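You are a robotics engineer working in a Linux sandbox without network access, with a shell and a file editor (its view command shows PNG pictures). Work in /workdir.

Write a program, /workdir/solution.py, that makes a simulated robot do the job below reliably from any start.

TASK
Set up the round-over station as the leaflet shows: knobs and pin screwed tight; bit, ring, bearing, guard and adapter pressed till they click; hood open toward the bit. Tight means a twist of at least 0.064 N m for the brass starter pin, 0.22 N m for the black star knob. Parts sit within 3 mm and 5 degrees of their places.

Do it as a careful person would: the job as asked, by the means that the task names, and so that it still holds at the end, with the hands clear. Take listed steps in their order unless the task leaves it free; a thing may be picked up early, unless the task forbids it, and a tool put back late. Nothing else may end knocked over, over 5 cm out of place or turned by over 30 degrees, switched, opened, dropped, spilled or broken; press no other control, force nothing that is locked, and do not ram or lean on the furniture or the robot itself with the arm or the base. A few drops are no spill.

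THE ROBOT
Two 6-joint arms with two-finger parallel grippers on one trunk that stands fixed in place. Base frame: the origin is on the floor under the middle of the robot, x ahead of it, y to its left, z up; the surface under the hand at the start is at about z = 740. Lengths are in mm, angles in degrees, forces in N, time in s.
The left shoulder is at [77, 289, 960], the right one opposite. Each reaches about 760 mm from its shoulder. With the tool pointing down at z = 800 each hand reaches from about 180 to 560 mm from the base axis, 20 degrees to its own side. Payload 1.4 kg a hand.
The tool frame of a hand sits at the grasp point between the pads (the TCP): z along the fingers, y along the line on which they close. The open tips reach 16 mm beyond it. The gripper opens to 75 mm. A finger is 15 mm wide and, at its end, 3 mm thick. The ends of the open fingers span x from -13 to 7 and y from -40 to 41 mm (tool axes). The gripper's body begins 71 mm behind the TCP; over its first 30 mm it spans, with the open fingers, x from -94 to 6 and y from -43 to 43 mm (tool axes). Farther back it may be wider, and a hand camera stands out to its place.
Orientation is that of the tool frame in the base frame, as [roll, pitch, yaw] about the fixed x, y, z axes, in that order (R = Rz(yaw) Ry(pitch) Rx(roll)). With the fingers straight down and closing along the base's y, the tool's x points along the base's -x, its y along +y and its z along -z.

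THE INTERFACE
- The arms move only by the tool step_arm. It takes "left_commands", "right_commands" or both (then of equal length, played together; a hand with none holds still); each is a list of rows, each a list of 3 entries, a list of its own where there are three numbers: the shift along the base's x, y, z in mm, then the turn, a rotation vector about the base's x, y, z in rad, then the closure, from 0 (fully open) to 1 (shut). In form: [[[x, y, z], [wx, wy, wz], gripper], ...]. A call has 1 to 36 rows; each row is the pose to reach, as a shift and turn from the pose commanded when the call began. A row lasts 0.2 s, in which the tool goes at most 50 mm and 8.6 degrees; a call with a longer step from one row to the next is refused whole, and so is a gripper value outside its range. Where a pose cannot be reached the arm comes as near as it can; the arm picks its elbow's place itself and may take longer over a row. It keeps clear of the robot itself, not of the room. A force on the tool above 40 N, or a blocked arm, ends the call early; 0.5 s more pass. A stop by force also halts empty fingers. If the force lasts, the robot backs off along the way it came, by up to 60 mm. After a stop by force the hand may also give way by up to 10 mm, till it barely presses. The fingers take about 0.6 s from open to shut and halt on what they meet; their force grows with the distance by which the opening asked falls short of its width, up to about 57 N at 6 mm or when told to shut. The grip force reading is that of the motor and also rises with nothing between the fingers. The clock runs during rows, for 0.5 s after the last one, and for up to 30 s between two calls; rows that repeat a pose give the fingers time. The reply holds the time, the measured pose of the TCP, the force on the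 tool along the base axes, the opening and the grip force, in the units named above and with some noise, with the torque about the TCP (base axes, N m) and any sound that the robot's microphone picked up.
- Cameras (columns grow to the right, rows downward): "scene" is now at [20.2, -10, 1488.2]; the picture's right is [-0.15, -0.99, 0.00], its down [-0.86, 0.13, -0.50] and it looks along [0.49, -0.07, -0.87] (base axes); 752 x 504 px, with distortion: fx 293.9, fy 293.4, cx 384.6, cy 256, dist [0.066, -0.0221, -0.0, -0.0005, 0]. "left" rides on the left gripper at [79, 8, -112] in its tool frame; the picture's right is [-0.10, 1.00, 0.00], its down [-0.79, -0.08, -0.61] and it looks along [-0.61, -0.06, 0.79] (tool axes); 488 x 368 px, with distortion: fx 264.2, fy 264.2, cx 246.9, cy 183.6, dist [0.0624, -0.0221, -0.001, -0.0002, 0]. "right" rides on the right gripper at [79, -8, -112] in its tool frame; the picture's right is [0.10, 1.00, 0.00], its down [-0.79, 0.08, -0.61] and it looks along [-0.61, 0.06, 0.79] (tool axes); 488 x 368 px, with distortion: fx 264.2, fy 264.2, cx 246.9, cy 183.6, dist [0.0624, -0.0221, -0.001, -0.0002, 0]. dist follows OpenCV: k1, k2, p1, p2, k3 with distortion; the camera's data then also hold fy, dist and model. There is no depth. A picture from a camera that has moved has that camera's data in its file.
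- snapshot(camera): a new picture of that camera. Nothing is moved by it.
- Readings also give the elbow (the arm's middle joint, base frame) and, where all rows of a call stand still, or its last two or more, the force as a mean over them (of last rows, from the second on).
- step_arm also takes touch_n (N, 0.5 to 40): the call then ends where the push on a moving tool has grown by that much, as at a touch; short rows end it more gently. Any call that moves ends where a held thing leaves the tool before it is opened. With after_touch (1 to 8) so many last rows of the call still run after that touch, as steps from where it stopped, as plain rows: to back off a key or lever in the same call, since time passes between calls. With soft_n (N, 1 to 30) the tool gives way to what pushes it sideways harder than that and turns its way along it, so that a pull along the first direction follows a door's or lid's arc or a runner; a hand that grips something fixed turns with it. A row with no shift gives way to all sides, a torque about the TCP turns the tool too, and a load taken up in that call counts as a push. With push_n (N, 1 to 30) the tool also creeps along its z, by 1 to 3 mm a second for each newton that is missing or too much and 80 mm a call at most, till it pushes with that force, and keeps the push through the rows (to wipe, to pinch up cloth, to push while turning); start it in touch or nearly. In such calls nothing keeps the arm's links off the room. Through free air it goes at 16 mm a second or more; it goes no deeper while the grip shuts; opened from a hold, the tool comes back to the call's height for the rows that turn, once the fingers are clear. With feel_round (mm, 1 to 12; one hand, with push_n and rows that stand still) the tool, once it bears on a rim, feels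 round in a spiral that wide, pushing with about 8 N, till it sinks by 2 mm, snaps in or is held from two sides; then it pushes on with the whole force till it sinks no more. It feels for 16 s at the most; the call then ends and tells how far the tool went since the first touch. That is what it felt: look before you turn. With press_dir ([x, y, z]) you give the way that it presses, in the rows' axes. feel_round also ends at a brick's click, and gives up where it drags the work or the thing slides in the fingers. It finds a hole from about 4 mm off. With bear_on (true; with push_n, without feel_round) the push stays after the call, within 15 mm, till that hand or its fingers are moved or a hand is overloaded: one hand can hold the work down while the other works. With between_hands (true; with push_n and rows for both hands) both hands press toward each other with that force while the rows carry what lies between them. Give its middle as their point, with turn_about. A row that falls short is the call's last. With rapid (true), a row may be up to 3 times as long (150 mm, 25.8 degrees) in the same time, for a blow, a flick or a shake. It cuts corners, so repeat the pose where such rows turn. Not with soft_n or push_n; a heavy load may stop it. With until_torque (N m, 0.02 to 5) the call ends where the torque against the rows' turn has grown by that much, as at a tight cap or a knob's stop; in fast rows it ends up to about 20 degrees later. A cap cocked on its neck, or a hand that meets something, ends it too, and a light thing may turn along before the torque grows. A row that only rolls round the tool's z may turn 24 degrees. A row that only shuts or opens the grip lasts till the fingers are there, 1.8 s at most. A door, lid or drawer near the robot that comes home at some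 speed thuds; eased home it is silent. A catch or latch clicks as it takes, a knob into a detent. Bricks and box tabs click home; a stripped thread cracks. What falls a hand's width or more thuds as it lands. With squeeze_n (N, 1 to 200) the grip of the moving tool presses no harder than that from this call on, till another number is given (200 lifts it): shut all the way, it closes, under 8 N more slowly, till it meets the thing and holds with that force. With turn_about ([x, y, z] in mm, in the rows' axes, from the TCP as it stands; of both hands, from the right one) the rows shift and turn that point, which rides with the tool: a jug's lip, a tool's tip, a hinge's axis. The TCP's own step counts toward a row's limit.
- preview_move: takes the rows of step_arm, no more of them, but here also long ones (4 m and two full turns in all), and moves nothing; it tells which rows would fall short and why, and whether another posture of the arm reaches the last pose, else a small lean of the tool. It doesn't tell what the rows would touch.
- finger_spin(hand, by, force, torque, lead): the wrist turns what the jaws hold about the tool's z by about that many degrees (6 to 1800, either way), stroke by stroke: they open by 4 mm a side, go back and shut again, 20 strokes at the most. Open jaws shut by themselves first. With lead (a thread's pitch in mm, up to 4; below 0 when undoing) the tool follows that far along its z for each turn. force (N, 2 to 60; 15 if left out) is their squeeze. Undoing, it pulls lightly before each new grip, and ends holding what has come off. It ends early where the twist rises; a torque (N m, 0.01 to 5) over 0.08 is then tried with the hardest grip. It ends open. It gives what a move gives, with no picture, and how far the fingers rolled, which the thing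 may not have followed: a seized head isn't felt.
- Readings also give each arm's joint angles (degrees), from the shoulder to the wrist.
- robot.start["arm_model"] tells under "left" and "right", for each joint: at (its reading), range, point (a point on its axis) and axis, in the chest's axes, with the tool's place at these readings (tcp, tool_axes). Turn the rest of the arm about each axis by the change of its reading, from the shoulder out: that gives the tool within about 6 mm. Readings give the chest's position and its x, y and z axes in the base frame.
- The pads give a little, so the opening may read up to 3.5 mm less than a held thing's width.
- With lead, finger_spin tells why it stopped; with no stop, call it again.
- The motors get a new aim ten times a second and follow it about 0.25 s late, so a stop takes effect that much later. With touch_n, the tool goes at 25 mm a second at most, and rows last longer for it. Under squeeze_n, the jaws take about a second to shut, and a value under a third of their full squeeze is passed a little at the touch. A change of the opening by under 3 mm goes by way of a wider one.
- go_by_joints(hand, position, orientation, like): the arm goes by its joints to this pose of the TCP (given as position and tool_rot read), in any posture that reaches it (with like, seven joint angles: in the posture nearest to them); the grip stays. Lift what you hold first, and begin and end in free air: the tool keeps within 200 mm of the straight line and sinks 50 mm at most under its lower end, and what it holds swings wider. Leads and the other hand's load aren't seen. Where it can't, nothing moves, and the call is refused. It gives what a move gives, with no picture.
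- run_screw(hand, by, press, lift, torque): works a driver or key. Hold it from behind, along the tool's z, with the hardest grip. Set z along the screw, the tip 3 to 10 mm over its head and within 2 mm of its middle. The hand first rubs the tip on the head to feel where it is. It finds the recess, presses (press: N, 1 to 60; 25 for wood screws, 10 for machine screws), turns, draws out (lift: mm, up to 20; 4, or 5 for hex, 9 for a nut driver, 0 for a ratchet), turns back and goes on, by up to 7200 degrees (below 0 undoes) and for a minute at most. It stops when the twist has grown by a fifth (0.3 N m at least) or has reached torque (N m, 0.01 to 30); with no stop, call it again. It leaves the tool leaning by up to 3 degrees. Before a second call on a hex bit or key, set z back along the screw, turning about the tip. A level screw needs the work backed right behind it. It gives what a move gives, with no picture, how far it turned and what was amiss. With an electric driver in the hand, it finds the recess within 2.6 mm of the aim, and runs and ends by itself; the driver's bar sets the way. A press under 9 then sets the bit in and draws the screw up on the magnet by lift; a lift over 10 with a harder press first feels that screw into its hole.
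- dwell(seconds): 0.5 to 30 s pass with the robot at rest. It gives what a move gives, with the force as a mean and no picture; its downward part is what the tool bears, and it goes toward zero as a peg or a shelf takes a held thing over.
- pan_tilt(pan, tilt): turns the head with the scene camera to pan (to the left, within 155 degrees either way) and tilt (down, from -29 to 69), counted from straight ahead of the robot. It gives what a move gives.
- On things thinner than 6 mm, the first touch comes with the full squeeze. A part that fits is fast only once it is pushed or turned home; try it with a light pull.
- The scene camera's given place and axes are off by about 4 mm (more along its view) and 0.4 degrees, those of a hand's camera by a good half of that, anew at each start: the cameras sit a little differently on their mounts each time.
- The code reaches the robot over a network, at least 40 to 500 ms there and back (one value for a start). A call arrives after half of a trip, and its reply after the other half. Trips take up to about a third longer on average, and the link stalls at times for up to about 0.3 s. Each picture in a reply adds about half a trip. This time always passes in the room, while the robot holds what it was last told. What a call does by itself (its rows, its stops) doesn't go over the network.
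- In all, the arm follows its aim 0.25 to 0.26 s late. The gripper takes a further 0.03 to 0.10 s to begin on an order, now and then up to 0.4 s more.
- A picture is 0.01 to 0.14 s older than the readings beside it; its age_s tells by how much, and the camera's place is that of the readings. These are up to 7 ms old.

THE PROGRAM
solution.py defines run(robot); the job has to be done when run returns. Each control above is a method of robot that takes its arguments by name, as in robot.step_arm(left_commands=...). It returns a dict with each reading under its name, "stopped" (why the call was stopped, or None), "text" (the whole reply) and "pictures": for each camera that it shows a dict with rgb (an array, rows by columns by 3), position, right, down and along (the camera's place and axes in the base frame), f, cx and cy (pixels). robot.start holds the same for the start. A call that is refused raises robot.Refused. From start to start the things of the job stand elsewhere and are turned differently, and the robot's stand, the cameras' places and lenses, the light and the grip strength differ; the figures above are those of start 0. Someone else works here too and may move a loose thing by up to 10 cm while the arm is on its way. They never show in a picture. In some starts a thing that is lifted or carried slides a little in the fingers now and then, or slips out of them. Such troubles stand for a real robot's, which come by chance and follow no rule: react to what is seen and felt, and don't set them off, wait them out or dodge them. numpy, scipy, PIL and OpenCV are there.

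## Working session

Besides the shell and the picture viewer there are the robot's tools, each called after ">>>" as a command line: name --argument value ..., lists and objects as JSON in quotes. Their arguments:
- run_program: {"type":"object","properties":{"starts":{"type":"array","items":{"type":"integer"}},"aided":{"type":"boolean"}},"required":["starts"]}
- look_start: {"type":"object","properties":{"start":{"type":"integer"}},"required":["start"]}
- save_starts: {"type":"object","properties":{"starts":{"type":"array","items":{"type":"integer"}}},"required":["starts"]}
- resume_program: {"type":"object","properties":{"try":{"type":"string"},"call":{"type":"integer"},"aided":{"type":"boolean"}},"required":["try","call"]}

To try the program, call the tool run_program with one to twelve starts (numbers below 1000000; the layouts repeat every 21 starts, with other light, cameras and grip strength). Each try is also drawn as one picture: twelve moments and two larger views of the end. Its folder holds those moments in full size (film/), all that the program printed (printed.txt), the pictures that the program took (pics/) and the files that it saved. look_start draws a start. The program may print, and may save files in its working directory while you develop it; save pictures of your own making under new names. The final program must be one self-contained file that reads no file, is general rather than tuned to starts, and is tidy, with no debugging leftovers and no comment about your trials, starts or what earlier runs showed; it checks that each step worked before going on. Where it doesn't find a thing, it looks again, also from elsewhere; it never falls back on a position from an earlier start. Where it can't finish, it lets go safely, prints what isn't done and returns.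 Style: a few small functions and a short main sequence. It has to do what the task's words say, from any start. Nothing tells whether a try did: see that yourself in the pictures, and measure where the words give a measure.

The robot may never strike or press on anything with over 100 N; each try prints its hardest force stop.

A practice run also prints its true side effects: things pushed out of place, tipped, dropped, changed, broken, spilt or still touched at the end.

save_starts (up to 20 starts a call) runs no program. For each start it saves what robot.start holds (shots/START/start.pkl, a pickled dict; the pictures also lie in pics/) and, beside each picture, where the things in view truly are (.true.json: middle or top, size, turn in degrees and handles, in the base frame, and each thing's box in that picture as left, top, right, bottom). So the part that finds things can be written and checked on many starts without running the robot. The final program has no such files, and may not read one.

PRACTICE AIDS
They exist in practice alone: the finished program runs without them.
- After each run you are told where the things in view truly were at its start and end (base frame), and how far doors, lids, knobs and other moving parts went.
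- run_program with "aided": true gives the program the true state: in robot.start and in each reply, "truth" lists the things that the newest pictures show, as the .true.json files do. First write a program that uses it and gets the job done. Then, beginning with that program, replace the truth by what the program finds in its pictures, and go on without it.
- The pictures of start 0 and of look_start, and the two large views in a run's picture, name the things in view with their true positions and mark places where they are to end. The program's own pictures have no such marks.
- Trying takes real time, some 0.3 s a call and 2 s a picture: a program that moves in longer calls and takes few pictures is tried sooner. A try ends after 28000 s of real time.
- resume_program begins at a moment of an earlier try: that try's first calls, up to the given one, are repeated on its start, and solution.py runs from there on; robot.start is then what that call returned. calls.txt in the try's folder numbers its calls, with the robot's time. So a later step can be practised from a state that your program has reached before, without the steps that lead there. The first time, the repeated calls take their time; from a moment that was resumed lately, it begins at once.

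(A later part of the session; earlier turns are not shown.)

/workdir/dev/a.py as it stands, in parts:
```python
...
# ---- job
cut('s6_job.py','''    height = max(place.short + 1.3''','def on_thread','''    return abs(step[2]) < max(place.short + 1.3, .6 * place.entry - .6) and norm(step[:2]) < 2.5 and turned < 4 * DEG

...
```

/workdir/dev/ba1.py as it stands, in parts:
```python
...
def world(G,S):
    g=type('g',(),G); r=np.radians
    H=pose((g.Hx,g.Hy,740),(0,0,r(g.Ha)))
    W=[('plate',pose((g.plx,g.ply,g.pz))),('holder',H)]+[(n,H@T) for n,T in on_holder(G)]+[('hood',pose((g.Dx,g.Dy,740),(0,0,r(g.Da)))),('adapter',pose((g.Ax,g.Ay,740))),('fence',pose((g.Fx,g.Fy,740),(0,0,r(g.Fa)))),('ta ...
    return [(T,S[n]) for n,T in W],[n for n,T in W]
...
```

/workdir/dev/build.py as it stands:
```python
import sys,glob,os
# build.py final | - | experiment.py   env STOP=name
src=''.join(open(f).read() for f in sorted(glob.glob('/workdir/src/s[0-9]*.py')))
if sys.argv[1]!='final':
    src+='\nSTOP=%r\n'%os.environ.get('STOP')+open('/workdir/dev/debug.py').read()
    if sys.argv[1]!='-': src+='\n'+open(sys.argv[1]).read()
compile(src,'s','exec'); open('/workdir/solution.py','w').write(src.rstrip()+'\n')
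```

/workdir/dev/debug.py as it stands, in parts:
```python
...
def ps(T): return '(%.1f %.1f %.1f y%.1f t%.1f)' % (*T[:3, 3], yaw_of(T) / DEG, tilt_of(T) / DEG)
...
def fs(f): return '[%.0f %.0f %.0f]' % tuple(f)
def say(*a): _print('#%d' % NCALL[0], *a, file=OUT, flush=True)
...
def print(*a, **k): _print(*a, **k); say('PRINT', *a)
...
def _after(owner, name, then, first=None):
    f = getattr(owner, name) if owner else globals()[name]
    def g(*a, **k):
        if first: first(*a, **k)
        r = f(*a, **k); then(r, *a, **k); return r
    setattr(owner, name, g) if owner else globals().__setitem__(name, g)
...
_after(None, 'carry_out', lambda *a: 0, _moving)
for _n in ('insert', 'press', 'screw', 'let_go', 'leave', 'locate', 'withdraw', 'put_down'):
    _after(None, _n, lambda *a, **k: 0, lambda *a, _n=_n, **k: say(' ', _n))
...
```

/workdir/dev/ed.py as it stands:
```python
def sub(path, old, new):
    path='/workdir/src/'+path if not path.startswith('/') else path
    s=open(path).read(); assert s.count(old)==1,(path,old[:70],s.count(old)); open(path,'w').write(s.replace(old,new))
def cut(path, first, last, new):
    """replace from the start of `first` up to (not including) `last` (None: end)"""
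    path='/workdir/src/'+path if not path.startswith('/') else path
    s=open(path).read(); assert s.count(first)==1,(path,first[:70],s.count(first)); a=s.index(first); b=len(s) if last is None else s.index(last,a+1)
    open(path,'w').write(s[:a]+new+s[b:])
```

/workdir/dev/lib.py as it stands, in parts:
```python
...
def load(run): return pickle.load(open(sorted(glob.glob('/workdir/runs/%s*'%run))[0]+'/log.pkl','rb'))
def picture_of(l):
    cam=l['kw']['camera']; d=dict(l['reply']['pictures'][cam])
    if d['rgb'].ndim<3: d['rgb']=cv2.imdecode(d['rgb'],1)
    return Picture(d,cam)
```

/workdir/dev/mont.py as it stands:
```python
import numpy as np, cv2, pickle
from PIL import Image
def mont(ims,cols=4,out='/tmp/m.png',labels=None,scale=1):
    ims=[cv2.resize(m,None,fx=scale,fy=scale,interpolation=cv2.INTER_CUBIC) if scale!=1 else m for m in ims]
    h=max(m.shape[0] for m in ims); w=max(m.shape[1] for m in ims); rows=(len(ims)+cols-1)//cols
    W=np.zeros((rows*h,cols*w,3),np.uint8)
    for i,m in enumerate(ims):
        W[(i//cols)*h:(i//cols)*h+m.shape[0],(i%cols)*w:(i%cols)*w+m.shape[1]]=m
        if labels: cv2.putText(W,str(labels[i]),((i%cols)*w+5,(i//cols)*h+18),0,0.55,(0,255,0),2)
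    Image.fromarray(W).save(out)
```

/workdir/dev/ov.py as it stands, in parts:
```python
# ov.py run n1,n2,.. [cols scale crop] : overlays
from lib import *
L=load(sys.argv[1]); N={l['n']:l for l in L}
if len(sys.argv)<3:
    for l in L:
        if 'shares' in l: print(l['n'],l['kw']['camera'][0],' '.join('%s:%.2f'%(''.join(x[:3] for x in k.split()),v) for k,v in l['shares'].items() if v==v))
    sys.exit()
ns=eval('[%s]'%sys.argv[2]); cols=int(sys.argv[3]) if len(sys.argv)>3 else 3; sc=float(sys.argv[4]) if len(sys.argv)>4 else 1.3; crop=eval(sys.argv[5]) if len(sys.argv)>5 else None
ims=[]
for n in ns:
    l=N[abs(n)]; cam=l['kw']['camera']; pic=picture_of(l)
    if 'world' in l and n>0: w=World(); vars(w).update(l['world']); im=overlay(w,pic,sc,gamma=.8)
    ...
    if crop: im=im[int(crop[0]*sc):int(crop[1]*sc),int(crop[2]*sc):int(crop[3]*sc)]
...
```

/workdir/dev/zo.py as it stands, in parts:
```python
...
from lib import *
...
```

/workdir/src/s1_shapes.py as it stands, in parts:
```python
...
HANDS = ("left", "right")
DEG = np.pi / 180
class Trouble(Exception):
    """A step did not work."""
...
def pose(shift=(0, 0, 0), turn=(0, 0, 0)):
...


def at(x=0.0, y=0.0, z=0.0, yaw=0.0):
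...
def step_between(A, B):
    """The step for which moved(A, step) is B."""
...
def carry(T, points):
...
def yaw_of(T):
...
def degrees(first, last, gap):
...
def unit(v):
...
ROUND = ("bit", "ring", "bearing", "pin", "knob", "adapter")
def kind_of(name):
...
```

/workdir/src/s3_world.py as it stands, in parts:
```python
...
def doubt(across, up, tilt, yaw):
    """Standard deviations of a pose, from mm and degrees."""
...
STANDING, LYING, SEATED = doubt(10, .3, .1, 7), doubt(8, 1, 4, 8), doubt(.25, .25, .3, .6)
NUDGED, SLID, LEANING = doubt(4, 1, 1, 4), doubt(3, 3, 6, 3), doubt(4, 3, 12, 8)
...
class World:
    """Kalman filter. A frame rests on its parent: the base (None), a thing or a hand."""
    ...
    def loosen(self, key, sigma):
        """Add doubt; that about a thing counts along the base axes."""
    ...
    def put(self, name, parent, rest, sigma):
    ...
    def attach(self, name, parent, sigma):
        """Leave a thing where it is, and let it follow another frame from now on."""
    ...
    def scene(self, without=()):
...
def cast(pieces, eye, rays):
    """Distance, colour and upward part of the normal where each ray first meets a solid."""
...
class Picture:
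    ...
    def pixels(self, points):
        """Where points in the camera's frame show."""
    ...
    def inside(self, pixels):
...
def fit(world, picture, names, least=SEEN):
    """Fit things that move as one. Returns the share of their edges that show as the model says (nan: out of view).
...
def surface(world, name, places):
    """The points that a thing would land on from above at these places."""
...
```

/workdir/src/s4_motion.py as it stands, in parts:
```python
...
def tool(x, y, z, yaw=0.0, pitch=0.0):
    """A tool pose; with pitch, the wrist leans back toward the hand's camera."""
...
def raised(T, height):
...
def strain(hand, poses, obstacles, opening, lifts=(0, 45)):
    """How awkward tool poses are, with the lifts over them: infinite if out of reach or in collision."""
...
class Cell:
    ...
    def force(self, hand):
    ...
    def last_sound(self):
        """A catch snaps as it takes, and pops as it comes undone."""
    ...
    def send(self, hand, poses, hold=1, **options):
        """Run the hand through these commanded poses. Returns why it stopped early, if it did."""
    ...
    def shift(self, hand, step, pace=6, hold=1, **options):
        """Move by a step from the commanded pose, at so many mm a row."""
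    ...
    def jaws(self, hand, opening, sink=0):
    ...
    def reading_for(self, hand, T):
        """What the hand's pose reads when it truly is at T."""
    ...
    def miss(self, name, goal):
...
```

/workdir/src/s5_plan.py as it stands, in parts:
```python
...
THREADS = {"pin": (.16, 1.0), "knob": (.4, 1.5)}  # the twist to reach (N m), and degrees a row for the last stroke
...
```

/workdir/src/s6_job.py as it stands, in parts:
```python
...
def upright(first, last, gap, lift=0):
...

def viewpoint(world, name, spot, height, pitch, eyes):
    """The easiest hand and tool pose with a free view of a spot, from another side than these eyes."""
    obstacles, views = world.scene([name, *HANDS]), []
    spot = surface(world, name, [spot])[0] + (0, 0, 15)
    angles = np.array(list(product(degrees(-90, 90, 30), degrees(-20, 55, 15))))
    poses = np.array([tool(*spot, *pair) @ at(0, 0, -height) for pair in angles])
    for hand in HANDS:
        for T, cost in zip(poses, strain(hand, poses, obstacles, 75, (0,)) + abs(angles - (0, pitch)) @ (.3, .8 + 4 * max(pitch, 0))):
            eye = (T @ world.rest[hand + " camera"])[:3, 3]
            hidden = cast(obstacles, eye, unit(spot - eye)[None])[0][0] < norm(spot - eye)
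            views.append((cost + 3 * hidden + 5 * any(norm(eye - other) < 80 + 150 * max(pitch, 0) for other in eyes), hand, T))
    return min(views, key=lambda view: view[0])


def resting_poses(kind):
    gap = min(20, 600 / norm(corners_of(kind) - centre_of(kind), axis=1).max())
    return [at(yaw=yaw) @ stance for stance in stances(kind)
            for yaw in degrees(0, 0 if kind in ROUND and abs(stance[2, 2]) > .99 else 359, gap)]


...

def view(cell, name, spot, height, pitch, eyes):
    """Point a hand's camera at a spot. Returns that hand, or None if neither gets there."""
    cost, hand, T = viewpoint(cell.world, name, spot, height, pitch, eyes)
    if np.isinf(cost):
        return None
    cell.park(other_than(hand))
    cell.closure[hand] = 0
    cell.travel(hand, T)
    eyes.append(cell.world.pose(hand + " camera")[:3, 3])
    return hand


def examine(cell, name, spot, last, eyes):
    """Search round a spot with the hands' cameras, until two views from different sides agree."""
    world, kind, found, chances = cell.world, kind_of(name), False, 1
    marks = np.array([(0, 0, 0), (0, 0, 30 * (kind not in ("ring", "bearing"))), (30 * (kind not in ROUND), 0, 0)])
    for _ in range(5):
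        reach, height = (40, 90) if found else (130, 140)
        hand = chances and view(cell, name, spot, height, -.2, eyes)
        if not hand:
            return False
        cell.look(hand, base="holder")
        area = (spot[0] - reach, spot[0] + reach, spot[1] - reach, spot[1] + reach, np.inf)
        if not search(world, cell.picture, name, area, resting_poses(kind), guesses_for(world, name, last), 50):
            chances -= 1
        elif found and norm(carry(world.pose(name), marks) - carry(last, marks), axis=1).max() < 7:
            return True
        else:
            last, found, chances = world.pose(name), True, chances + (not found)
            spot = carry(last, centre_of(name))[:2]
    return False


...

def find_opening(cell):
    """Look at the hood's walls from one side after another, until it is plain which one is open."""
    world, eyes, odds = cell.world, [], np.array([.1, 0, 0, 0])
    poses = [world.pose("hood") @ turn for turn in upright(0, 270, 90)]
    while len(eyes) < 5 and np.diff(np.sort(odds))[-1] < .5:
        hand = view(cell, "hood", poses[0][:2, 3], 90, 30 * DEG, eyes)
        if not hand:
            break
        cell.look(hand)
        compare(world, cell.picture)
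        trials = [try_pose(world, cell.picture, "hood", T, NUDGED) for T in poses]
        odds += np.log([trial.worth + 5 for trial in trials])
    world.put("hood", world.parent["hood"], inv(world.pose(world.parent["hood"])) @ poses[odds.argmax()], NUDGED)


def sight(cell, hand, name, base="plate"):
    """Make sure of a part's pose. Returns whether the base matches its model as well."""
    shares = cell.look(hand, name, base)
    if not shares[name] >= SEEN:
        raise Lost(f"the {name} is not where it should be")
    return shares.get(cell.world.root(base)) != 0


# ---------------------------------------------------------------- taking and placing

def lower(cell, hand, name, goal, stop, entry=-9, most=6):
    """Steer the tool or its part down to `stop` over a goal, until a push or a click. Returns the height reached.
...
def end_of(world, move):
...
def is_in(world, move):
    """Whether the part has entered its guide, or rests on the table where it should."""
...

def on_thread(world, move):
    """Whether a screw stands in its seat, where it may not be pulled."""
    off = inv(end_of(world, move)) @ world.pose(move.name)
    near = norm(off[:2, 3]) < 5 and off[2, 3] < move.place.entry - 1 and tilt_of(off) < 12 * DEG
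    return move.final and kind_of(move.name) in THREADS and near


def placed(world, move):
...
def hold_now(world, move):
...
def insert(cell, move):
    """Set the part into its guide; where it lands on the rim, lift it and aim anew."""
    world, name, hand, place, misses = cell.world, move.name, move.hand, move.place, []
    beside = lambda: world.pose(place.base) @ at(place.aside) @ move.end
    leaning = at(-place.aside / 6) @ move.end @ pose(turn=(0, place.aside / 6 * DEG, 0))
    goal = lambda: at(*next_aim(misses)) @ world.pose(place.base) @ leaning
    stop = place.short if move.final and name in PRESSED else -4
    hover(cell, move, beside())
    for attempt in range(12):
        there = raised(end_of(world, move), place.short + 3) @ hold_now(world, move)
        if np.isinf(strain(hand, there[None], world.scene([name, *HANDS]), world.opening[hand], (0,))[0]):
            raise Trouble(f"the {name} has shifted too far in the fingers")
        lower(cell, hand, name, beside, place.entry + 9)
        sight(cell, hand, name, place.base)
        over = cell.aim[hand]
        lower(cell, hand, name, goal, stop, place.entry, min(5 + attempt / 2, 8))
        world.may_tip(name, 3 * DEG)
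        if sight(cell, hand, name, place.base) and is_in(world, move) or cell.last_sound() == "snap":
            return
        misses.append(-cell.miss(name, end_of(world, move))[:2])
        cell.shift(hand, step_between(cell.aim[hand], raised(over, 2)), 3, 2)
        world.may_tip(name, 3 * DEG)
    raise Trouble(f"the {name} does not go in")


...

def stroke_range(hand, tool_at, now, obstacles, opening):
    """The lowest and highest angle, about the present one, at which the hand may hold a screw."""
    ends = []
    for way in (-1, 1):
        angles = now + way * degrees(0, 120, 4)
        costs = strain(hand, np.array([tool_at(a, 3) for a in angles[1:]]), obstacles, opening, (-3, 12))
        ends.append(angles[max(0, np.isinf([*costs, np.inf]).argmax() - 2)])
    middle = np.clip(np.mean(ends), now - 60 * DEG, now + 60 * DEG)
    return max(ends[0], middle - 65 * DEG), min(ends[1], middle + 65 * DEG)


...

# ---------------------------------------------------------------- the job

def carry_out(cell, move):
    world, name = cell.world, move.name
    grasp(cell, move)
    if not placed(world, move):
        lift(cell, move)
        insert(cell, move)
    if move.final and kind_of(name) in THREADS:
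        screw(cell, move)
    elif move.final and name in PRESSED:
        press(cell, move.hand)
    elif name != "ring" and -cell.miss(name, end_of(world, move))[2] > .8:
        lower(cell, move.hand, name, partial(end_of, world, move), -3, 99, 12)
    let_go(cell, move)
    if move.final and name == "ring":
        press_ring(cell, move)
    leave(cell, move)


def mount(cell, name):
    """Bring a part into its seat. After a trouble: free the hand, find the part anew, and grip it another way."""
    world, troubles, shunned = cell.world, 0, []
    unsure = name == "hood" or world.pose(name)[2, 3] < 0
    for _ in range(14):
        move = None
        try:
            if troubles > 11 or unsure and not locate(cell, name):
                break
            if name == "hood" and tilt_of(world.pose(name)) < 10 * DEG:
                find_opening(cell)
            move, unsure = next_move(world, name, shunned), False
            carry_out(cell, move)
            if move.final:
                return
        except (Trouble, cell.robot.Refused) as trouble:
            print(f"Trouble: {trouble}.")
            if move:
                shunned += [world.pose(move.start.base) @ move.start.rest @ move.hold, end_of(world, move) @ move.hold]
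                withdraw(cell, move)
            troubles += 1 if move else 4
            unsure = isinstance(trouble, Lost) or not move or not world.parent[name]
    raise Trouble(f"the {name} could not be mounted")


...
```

```bash
cd /workdir/dev; for s in 119 111 123 108; do echo == $s; grep -E "PULL|swing|PRINT|   try|search hood" ../runs/024_start$s/trace.txt | cut -c1-130 | awk '/ try /{printf "%s/%s ", $(NF-1), $NF; if (++k%4==0) print $1; next} {print}'; done; python3 ins.py 024 pin,hood,fence
```

```text
== 119
#4 search hood True (384.7 -218.7 740.0 y59.8 t0.0) <392 -221 767 y-32 t0> 79/0.85/0.68/384,-218,y-120,t0 79/0.85/0.68/384,-218,y5
#29     swing 0.07 (390.4 -90.0 814.9 y-112.8 t21.4) [-2 2 2] <0.12 0.02 0.05>
#30 PULL 1.8 [-3 2 -8]
#35     swing 0.07 (390.3 -89.4 815.3 y-112.5 t20.9) [-2 3 3] <0.06 -0.05 0.04>
#36 PULL 1.7 [0 -1 -3]
#100 search hood True (385.4 -220.5 740.0 y58.8 t0.0) <392 -221 767 y-32 t0> 119/0.82/0.75/385,-220,y58,t0 100/0.77/0.75/385,-220,
#102 search hood True (384.4 -221.0 740.0 y-32.3 t0.0) <392 -221 767 y-32 t0> 82/0.82/0.73/386,-220,y-30,t1 81/0.81/0.74/384,-220,
#105 search hood True (384.7 -221.4 740.0 y-32.7 t0.0) <392 -221 767 y-32 t0> 120/0.92/0.71/384,-221,y-32,t0 99/0.90/0.72/384,-221
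#120 search hood True (384.9 -221.2 740.0 y-36.4 t0.0) <392 -221 767 y-32 t0> 112/0.80/0.77/383,-221,y-32,t0 102/0.78/0.75/385,-22
#122 search hood True (384.8 -221.2 740.0 y-32.4 t0.0) <392 -221 767 y-32 t0> 87/0.83/0.75/384,-221,y-32,t0 87/0.83/0.75/384,-221,
20/0.87 11/0.71 21/0.87 13/0.78 #124
17/0.86 23/0.82 22/0.83 22/0.81 #126
16/0.94 10/0.82 16/0.94 10/0.82 #128
12/0.90 11/0.89 12/0.91 9/0.85 #132
20/0.88 11/0.70 20/0.88 13/0.75 #136
== 111
#4 search hood True (369.9 -237.0 740.0 y177.3 t0.0) <372 -245 767 y-2 t0> 153/0.95/0.80/369,-236,y177,t0 149/0.94/0.80/370,-237,y
#41     swing 0.07 (438.6 -136.2 816.5 y-90.3 t35.1) [-3 3 3] <0.05 0.19 0.08>
#42 PULL 1.5 [-2 1 -5]
#47     swing 0.07 (439.5 -137.0 815.7 y-90.8 t35.1) [-2 1 2] <0.24 0.29 0.04>
#48 PULL 2.0 [-1 -0 -5]
#88 search hood True (373.1 -240.1 740.0 y-2.1 t0.0) <372 -245 767 y-2 t0> 146/0.92/0.78/373,-240,y-2,t0 118/0.89/0.77/372,-240,y1
#90 search hood True (373.0 -240.2 740.0 y-4.4 t0.0) <372 -245 767 y-2 t0> 118/0.92/0.74/371,-238,y-2,t1 102/0.88/0.75/373,-240,y1
#102 search hood True (373.6 -240.5 740.0 y-2.1 t0.0) <372 -245 767 y-2 t0> 149/0.94/0.77/373,-240,y-2,t0 126/0.92/0.77/370,-234,y
#104 search hood True (372.9 -241.4 740.0 y-1.0 t0.0) <372 -245 767 y-2 t0> 112/0.90/0.74/373,-241,y-1,t0 109/0.88/0.74/373,-241,y
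29/0.89 18/0.75 25/0.85 17/0.78 #106
22/0.84 19/0.78 22/0.81 16/0.72 #109
17/0.96 16/0.92 17/0.96 15/0.90 #111
27/0.90 17/0.74 27/0.87 18/0.79 #114
26/0.88 17/0.75 23/0.84 19/0.80 #116
== 123
#3 search hood True (310.9 -222.4 740.0 y28.1 t0.0) <321 -216 767 y29 t0> 135/0.88/0.76/310,-222,y28,t0 122/0.92/0.76/310,-222,y-1
#24     swing 0.07 (386.1 -95.6 815.8 y-114.2 t23.0) [-3 2 2] <0.16 0.22 0.08>
#25 PULL 1.7 [-2 1 -7]
#30     swing 0.07 (386.6 -94.5 816.0 y-114.1 t22.6) [-3 1 3] <0.22 0.17 0.04>
#31 PULL 1.8 [0 -2 -3]
#103 search hood True (318.3 -218.1 740.0 y27.5 t0.0) <321 -216 767 y29 t0> 143/0.93/0.76/318,-218,y27,t0 123/0.84/0.76/318,-217,y
#105 search hood True (317.6 -218.3 740.0 y-150.4 t0.0) <321 -216 767 y29 t0> 103/0.88/0.76/316,-219,y-150,t0 83/0.81/0.76/317,-21
#107 search hood True (317.3 -218.3 740.0 y28.8 t0.0) <321 -216 767 y29 t0> 107/0.86/0.77/316,-217,y28,t0 106/0.86/0.77/315,-217,y
#110 search hood True (317.4 -218.2 740.0 y28.6 t0.0) <321 -216 767 y29 t0> 116/0.80/0.79/317,-218,y28,t0 97/0.79/0.80/317,-219,y-
#124 search hood True (317.2 -217.8 740.0 y28.3 t0.0) <321 -216 767 y29 t0> 144/0.92/0.76/317,-217,y28,t0 132/0.86/0.76/317,-217,y
#126 search hood True (316.9 -217.7 740.0 y28.7 t0.0) <321 -216 767 y29 t0> 101/0.87/0.74/316,-216,y28,t0 93/0.85/0.74/317,-217,y-
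25/0.89 12/0.69 21/0.83 14/0.75 #129
17/0.85 11/0.74 16/0.82 12/0.75 #133
24/0.91 22/0.80 25/0.85 32/0.85 #137
23/0.87 12/0.68 19/0.81 12/0.71 #139
24/0.88 13/0.69 22/0.84 11/0.70 #141
== 108
#4 search hood True (361.1 -249.1 740.0 y26.1 t0.0) <363 -249 767 y25 t0> 140/0.89/0.76/362,-249,y23,t0 125/0.86/0.80/362,-250,y-6
#30     swing 0.07 (384.3 -87.6 816.8 y-79.0 t23.4) [1 -1 3] <0.14 -0.04 -0.04>
#31 PULL 1.9 [0 -0 -9]
#39     swing 0.16 (388.7 -84.8 814.8 y-113.7 t22.2) [-0 1 2] <0.19 0.42 0.02>
#40 PULL 1.9 [-2 2 -9]
#104 search hood True (361.1 -249.0 740.0 y23.3 t0.0) <363 -249 767 y25 t0> 123/0.86/0.75/360,-249,y24,t2 114/0.84/0.78/361,-250,y
#106 search hood True (361.3 -248.8 740.0 y24.1 t0.0) <363 -249 767 y25 t0> 119/0.92/0.74/361,-248,y24,t0 105/0.89/0.76/361,-248,y
#118 search hood True (361.0 -249.0 740.0 y25.2 t0.0) <363 -249 767 y25 t0> 148/0.93/0.75/361,-249,y24,t0 127/0.85/0.78/361,-248,y
#120 search hood True (360.9 -249.5 739.9 y25.9 t0.0) <363 -249 767 y25 t0> 125/0.94/0.74/360,-249,y25,t0 102/0.88/0.75/360,-249,y
25/0.88 33/0.81 29/0.83 29/0.82 #122
16/0.86 9/0.72 16/0.86 7/0.67 #125
16/0.95 8/0.78 16/0.95 8/0.77 #127
23/0.88 31/0.80 26/0.81 28/0.81 #130
21/0.86 30/0.79 26/0.80 29/0.82 #132
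pin 108:85.5/97/12N | 111:88.2/99/8N 86.6/97/10N | 119:85.4/97/8N | 123:86.0/97/10N
hood 108:80.9/08/10N | 108:87.0/14/7N 80.6/07/12N | 108:80.4/07/11N | 108:86.7/13/7N 81.3/08/6N | 111:80.9/08/5N | 111:80.6/08/5N | 111:86.3/13/8N 80.6/08/8N | 111:86.6/14/5N 80.2/07/8N | 119:84.6/12/12N 86.8/13/7N 81.0/08/8N | 119:80.1/07/8N | 119:85.7/13/9N 80.0/07/6N | 119:80.5/08/5N | 123:80.8/08/6N | 123:80.8/08/7N | 123:80.4/08/9N | 123:80.7/08/7N
fence 108:81.4/10/5N | 111:78.3/09/6N | 119:81.3/10/7N | 123:81.3/10/6N
```

```bash
cd /workdir/dev; python3 ov.py 024_start119 "-124,-126,-128,-132" 2 1.2; cp /tmp/m.png /tmp/m1.png; python3 zo.py hood 50 024_start119:-124,124,-126,-128 024_start108:-122,122,-125,-127 024_start111:-106,-109,-111,111
```

```text
(no output)
```

View /tmp/m1.png

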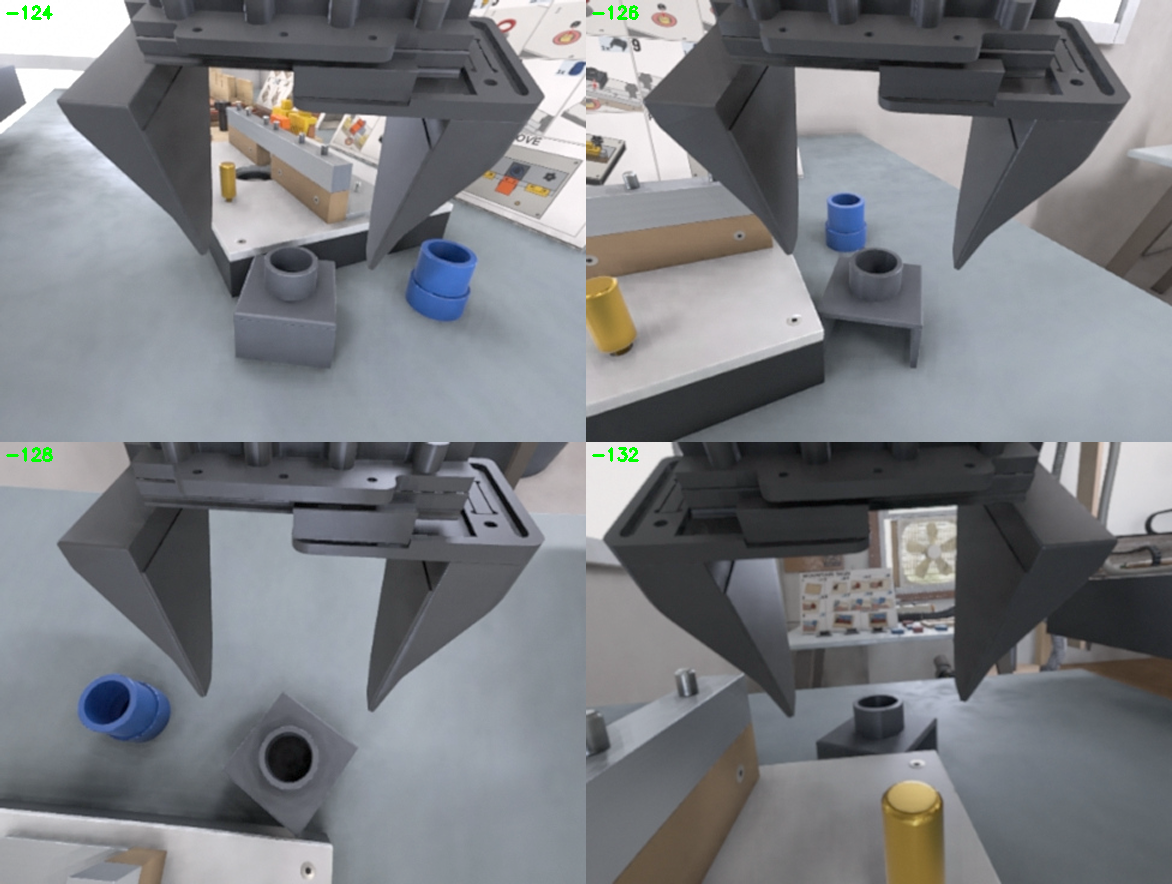

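View /tmp/m.png

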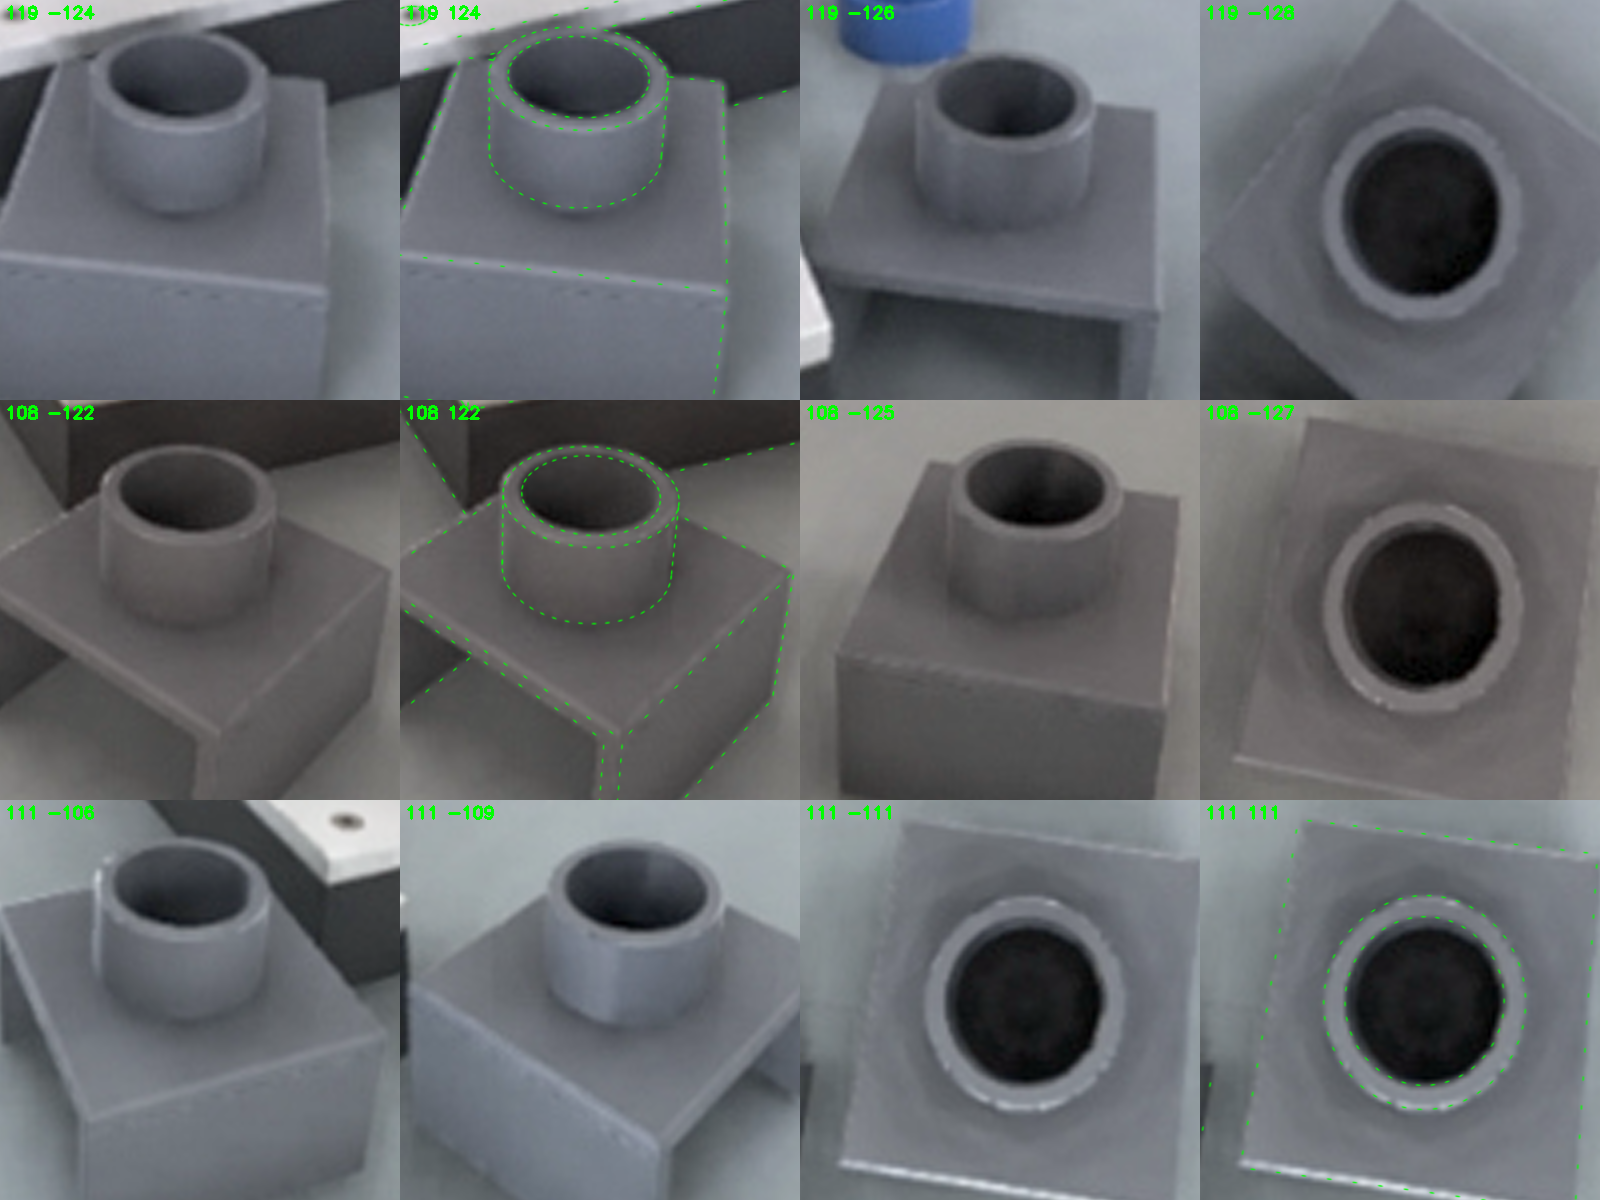

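```bash
cd /workdir/dev; cat > /tmp/t.py <<'E'
exec(open('/workdir/dev/lib.py').read())
def sill(world,picture,T):
    camera=world.pose(picture.frame); eye=carry(inv(T),camera[:3,3])
    ys=np.linspace(-22,22,23); zs=np.arange(-7,30,.5)
    pts=carry(T,np.array([(-28.7,y,z) for z in zs for y in ys]))
    px=picture.pixels(carry(inv(camera),pts)); rays=pts-camera[:3,3]
    seen=(cast(world.scene(['hood','table']),camera[:3,3],unit(rays))[0]>norm(rays,axis=1))&picture.inside(px)
    cols=seen.reshape(len(zs),-1).all(0)
    facing=(-eye[0]-28)/norm(eye-(-28,0,0))
    if facing<.25 or cols.sum()<8: return None
    rgb=cv2.remap(picture.rgb,px.reshape(len(zs),-1,2).astype(np.float32),None,cv2.INTER_CUBIC)[:,cols].mean(1)
    g=np.log(rgb+10); d=g[6:]-g[:-6]; z=zs[3:-3]
    curv=norm(d[6:-6]-(d[12:]+d[:-12])/2,axis=1); zc=z[6:-6]
    return facing,cols.sum(),100*norm(d,axis=1)[abs(z-1)<3.1].max(),100*curv[abs(zc-1)<3.1].max(),100*(g[-1]-g[24]).mean()
R={True:[],False:[]}
for run in sorted(glob.glob('/workdir/runs/02[34]*')):
    for l in pickle.load(open(run+'/log.pkl','rb')):
        if l['call']!='snapshot' or l['kw']['camera']=='scene' or 'world' not in l: continue
        t=[t for t in l['reply'].get('truth') or [] if 'hood' in t['name']]
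        if not t or t[0]['centre'][2]>768 or t[0]['tilt']>3: continue
        w=World(); vars(w).update(l['world']); w.P=w.P.astype(float); pic=None
        if norm(w.pose('hood')[:3,3]-w.pose(l['kw']['camera'])[:3,3])>130: continue
        pic=picture_of(l); w.loosen('hood',NUDGED)
        if not fit(w,pic,['hood'])>.5: continue
        for turn in upright(0,270,90):
            T=w.pose('hood')@turn; r=sill(w,pic,T)
            if r: R[bool(np.cos(yaw_of(T)-(t[0]['yaw']+90)*DEG)>.8)].append('%s#%d f%.2f %d/%d/%d'%(run[-3:],l['n'],r[0],*r[2:]))
for k,v in R.items(): print('open' if k else 'closed',' | '.join(v))
E
python3 /tmp/t.py
```

```text
open 109#459 f0.36 14/2/-50 | 109#461 f0.40 17/2/-50 | 111#533 f0.53 17/1/-75 | 111#540 f0.26 9/1/-45 | 111#542 f0.44 13/1/-69 | 111#545 f0.50 16/1/-73 | 113#527 f0.41 14/2/-60 | 113#529 f0.45 16/1/-62 | 113#572 f0.55 7/2/-38 | 114#481 f0.38 6/1/-58 | 114#483 f0.42 7/2/-67 | 116#458 f0.29 7/1/-31 | 116#460 f0.33 6/2/-34 | 119#533 f0.41 7/1/-50 | 119#536 f0.44 7/2/-57 | 120#490 f0.40 12/2/-66 | 122#913 f0.38 15/2/-46 | 122#927 f0.26 13/1/-34 | 122#931 f0.30 13/1/-33 | 123#867 f0.33 11/4/-36 | 123#869 f0.29 9/1/-29 | 123#871 f0.33 7/3/-34 | 124#471 f0.33 10/1/-38 | 124#475 f0.35 9/2/-40 | 124#478 f0.39 11/0/-40 | 108#108 f0.46 13/1/-36 | 108#116 f0.46 12/1/-37 | 108#122 f0.47 11/1/-38 | 108#130 f0.47 12/1/-38 | 108#132 f0.47 12/1/-38 | 111#95 f0.26 9/1/-46 | 111#109 f0.25 10/1/-45 | 111#118 f0.40 11/2/-68 | 111#120 f0.45 15/0/-72 | 119#110 f0.61 12/2/-75 | 119#126 f0.62 15/3/-74 | 123#120 f0.34 11/3/-39 | 123#137 f0.34 11/4/-38 | 123#143 f0.29 8/1/-32 | 123#145 f0.32 9/1/-33
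closed 111#535 f0.53 26/22/23 | 111#540 f0.48 17/18/19 | 119#715 f0.40 49/45/26 | 119#719 f0.49 43/41/30 | 119#721 f0.54 47/46/30 | 122#917 f0.27 7/3/26 | 122#923 f0.56 14/19/18 | 122#927 f0.36 12/4/26 | 122#931 f0.39 15/9/25 | 108#108 f0.32 48/47/26 | 108#111 f0.61 50/39/31 | 108#116 f0.32 45/44/25 | 108#122 f0.31 45/45/24 | 108#125 f0.61 48/35/30 | 108#130 f0.31 47/47/25 | 108#132 f0.31 47/47/26 | 108#135 f0.45 41/38/28 | 108#137 f0.50 38/30/28 | 111#92 f0.55 27/21/25 | 111#95 f0.48 20/22/20 | 111#100 f0.56 26/19/24 | 111#106 f0.55 24/17/25 | 111#109 f0.49 20/22/19 | 111#114 f0.55 27/21/25 | 111#116 f0.55 28/23/25 | 119#108 f0.61 26/21/22 | 119#124 f0.62 25/20/22 | 119#136 f0.62 24/18/22 | 119#138 f0.39 27/26/36 | 119#140 f0.42 33/33/37 | 123#107 f0.38 21/19/22 | 123#110 f0.35 26/24/24 | 123#112 f0.54 42/38/27 | 123#116 f0.33 40/47/31 | 123#116 f0.66 31/26/23 | 123#122 f0.55 40/36/25 | 123#129 f0.54 41/37/26 | 123#133 f0.50 15/9/23 | 123#139 f0.54 42/38/26 | 123#141 f0.54 41/38/25
```

```bash
cd /workdir/dev; cat > /tmp/p3.py <<'E'
import sys; sys.path.insert(0,'/workdir/dev')
from ed import *
cut('s6_job.py','def viewpoint','def resting_poses','''def viewpoint(world, name, spot, height, eyes, yaw):
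    """The easiest hand and tool pose with a free view of a spot: from above and away from these eyes, or along a yaw."""
    obstacles, views = world.scene([name, *HANDS]), []
    spot = surface(world, name, [spot])[0] + (0, 0, 15)
    angles = np.array(list(product(degrees(-90, 90, 30), degrees(-20, 55, 15))))
    poses = np.array([tool(*spot, *pair) @ at(0, 0, -height) for pair in angles])
    wishes = abs(angles + (0, .2)) @ (.3, .8) if yaw is None else abs(angles - (yaw, .45)) @ (5, 8)
    for hand in HANDS:
        for T, cost in zip(poses, strain(hand, poses, obstacles, 75, (0,)) + wishes):
            eye = (T @ world.rest[hand + " camera"])[:3, 3]
            hidden = cast(obstacles, eye, unit(spot - eye)[None])[0][0] < norm(spot - eye)
            views.append((cost + 3 * hidden + 5 * any(norm(eye - other) < 80 for other in eyes), hand, T))
    return min(views, key=lambda view: view[0])


''')
sub('s6_job.py','def view(cell, name, spot, height, pitch, eyes):','def view(cell, name, spot, height, eyes, yaw=None):')
sub('s6_job.py','viewpoint(cell.world, name, spot, height, pitch, eyes)','viewpoint(cell.world, name, spot, height, eyes, yaw)')
sub('s6_job.py','view(cell, name, spot, height, -.2, eyes)','view(cell, name, spot, height, eyes)')
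sub('s6_job.py','(30 * (kind not in ROUND), 0, 0)','(30 * (kind not in (*ROUND, "hood")), 0, 0)')
cut('s6_job.py','def find_opening','def sight(','')
sub('s6_job.py','''

# ---------------------------------------------------------------- taking and placing''','''

def wall_shading(world, picture, T):
    """How much brighter the hood's side toward -x of T is at the top than at the foot; 0 if it doesn't show.

    A wall gets brighter upward, while the opening leads into shadow.
    """
    camera = world.pose(picture.frame)
    points = carry(T, np.array(list(product([-29], range(-20, 21, 2), (6, 28)))))
    pixels, rays = picture.pixels(carry(inv(camera), points)), points - camera[:3, 3]
    free = cast(world.scene(["hood"]), camera[:3, 3], unit(rays))[0] > norm(rays, axis=1)
    shown = (free & picture.inside(pixels) & (unit(rays) @ T[:3, 0] > .3)).reshape(-1, 2).all(1)
    if shown.sum() < 8:
        return 0
    u, v = pixels.reshape(-1, 2, 2)[shown].round().astype(int).T
    foot, top = picture.rgb[v, u].mean((1, 2)) + 10
    return np.log(top / foot)


def find_opening(cell):
    """Look at one side of the hood after another, until the open one or all the others were seen."""
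    world, turns, walls = cell.world, upright(0, 270, 90), np.zeros(4)
    yaws = np.array([yaw_of(world.pose("hood") @ turn) for turn in turns])
    for side in np.argsort(abs(yaws)):
        if not walls[side] and walls.min() > -.15 and (walls > .08).sum() < 3:
            hand = view(cell, "hood", world.pose("hood")[:2, 3], 80, [], yaws[side])
            if hand:
                sight(cell, hand, "hood")
                walls += [wall_shading(world, cell.picture, world.pose("hood") @ turn) for turn in turns]
    base = world.parent["hood"]
    world.put("hood", base, inv(world.pose(base)) @ world.pose("hood") @ turns[walls.argmin()], NUDGED)


# ---------------------------------------------------------------- taking and placing''')
sub('s6_job.py','unsure = name == "hood" or world.pose(name)[2, 3] < 0','unsure = world.pose(name)[2, 3] < 0')
sub('s6_job.py','troubles += 1 if move else 4','troubles += 1 if move or isinstance(trouble, Lost) else 4')
cut('s6_job.py','def stroke_range','\n\n# ---------------------------------------------------------------- the job','''class Spindle:
    """Turns the screw in a hand about the axis of its seat, between a low and a high angle."""

    def __init__(self, cell, move):
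        world, self.cell, self.hand = cell.world, cell, move.hand
        self.axis, self.hold = world.pose(move.place.base) @ move.place.rest, hold_now(world, move)
        self.height = np.clip(-cell.miss(move.name, self.axis)[2], 0, move.place.short)
        self.angle, ends = self.angle_near(0), []
        for way in (-1, 1):
            angles = self.angle + way * degrees(0, 120, 4)
            poses = np.array([self.tool_at(angle, 0) for angle in angles[1:]])
            costs = strain(move.hand, poses, world.scene([move.name, *HANDS]), move.grip.loose, (-6, 9))
            ends.append(angles[max(0, np.isinf([*costs, np.inf]).argmax() - 2)])
        middle = np.clip(np.mean(ends), self.angle - 60 * DEG, self.angle + 60 * DEG)
        self.low, self.high = max(ends[0], middle - 65 * DEG), min(ends[1], middle + 65 * DEG)

    def tool_at(self, angle, press):
        return self.axis @ at(z=self.height - press, yaw=angle) @ self.hold

    def angle_near(self, guess):
        return guess + yaw_of(at(yaw=-guess) @ inv(self.axis) @ self.cell.world.pose(self.hand) @ inv(self.hold))

    def swing(self, last, press, pace=7, **options):
        """Turn at so many degrees a row. Returns whether the twist stopped it."""
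        angles = np.linspace(self.angle, last, int(abs(last - self.angle) / (pace * DEG)) + 2)[1:]
        poses = [self.cell.reading_for(self.hand, self.tool_at(angle, press)) for angle in angles]
        stop = self.cell.send(self.hand, poses, 2, **options)
        self.angle = self.angle_near(last) if stop else last
        return "torque" in (stop or "")


def takes_thread(cell, move):
    """Turn a screw back and on again, and try with a light pull whether it holds."""
    spindle = Spindle(cell, move)
    spindle.swing(min(spindle.high, max(spindle.angle, spindle.low + 70 * DEG)), 1.5)
    spindle.swing(max(spindle.low, spindle.angle - 70 * DEG), 2.5, until_torque=.12)
    before = cell.world.pose(move.hand)
    cell.shift(move.hand, (0, 0, 9), 3, 3)
    return cell.miss(move.hand, before)[2] > -4


def screw(cell, move):
    """Turn a part down its thread in quick strokes; once the twist rises, a slow one makes it tight."""
    world, name, hand, spindle, snug = cell.world, move.name, move.hand, Spindle(cell, move), False
    for _ in range(int(9 * 2 * np.pi / max(spindle.high - spindle.low, .4))):
        first, (twist, pace) = spindle.angle, THREADS[kind_of(name)] if snug else (.07, 7)
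        stopped = spindle.swing(spindle.low, 2.5, pace, until_torque=twist)
        if stopped and snug:
            return
        spindle.height, snug = max(0, spindle.height - (first - spindle.angle) / (2 * np.pi)), stopped
        world.attach(name, move.place.base, SEATED)
        cell.jaws(hand, move.grip.loose + 2)
        spindle.swing(spindle.high, 0)
        cell.jaws(hand, 0)
        world.attach(name, hand, doubt(1, 1, 1, 3))
    raise Trouble(f"the {name} does not get tight")
''')
sub('s6_job.py','''        if sight(cell, hand, name, place.base) and is_in(world, move) or cell.last_sound() == "snap":
            return
        misses.append(-cell.miss(name, end_of(world, move))[:2])
        cell.shift(hand, step_between(cell.aim[hand], raised(over, 2)), 3, 2)
''','''        entered = sight(cell, hand, name, place.base) and placed(world, move) or cell.last_sound() == "snap"
        misses.append(-cell.miss(name, end_of(world, move))[:2])
        if entered and (not is_screwed(move) or takes_thread(cell, move)):
            return
        cell.shift(hand, (0, 0, max(0, over[2, 3] + 2 - cell.aim[hand][2, 3])), 3, 0)
        cell.shift(hand, step_between(cell.aim[hand], raised(over, 2)), 10, 2)
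''')
sub('s6_job.py','''def on_thread(world, move):''','''def is_screwed(move):
    return move.final and kind_of(move.name) in THREADS


def on_thread(world, move):''')
sub('s6_job.py','return move.final and kind_of(move.name) in THREADS and near','return is_screwed(move) and near')
sub('s6_job.py','    if move.final and kind_of(name) in THREADS:\n','    if is_screwed(move):\n')
sub('/workdir/dev/debug.py',"for _n in ('insert',","_after(None, 'takes_thread', lambda r, cell, move: say('  thread', r, fs(cell.force(move.hand)), '%.1f' % cell.world.pose(move.hand)[2, 3]))\n_after(None, 'wall_shading', lambda r, w, p, T: r and say('  wall', ps(T), '%.2f' % r))\nfor _n in ('insert',")
E
python3 /tmp/p3.py; python3 build.py -; sed -n '/^def insert/,/^def press/p' ../src/s6_job.py
```

```text
def insert(cell, move):
    """Set the part into its guide; where it lands on the rim, lift it and aim anew."""
    world, name, hand, place, misses = cell.world, move.name, move.hand, move.place, []
    beside = lambda: world.pose(place.base) @ at(place.aside) @ move.end
    leaning = at(-place.aside / 6) @ move.end @ pose(turn=(0, place.aside / 6 * DEG, 0))
    goal = lambda: at(*next_aim(misses)) @ world.pose(place.base) @ leaning
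    stop = place.short if move.final and name in PRESSED else -4
    hover(cell, move, beside())
    for attempt in range(12):
        there = raised(end_of(world, move), place.short + 3) @ hold_now(world, move)
        if np.isinf(strain(hand, there[None], world.scene([name, *HANDS]), world.opening[hand], (0,))[0]):
            raise Trouble(f"the {name} has shifted too far in the fingers")
        lower(cell, hand, name, beside, place.entry + 9)
        sight(cell, hand, name, place.base)
        over = cell.aim[hand]
        lower(cell, hand, name, goal, stop, place.entry, min(5 + attempt / 2, 8))
        world.may_tip(name, 3 * DEG)
        entered = sight(cell, hand, name, place.base) and placed(world, move) or cell.last_sound() == "snap"
        misses.append(-cell.miss(name, end_of(world, move))[:2])
        if entered and (not is_screwed(move) or takes_thread(cell, move)):
            return
        cell.shift(hand, (0, 0, max(0, over[2, 3] + 2 - cell.aim[hand][2, 3])), 3, 0)
        cell.shift(hand, step_between(cell.aim[hand], raised(over, 2)), 10, 2)
        world.may_tip(name, 3 * DEG)
    raise Trouble(f"the {name} does not go in")


def press(cell, hand):
```

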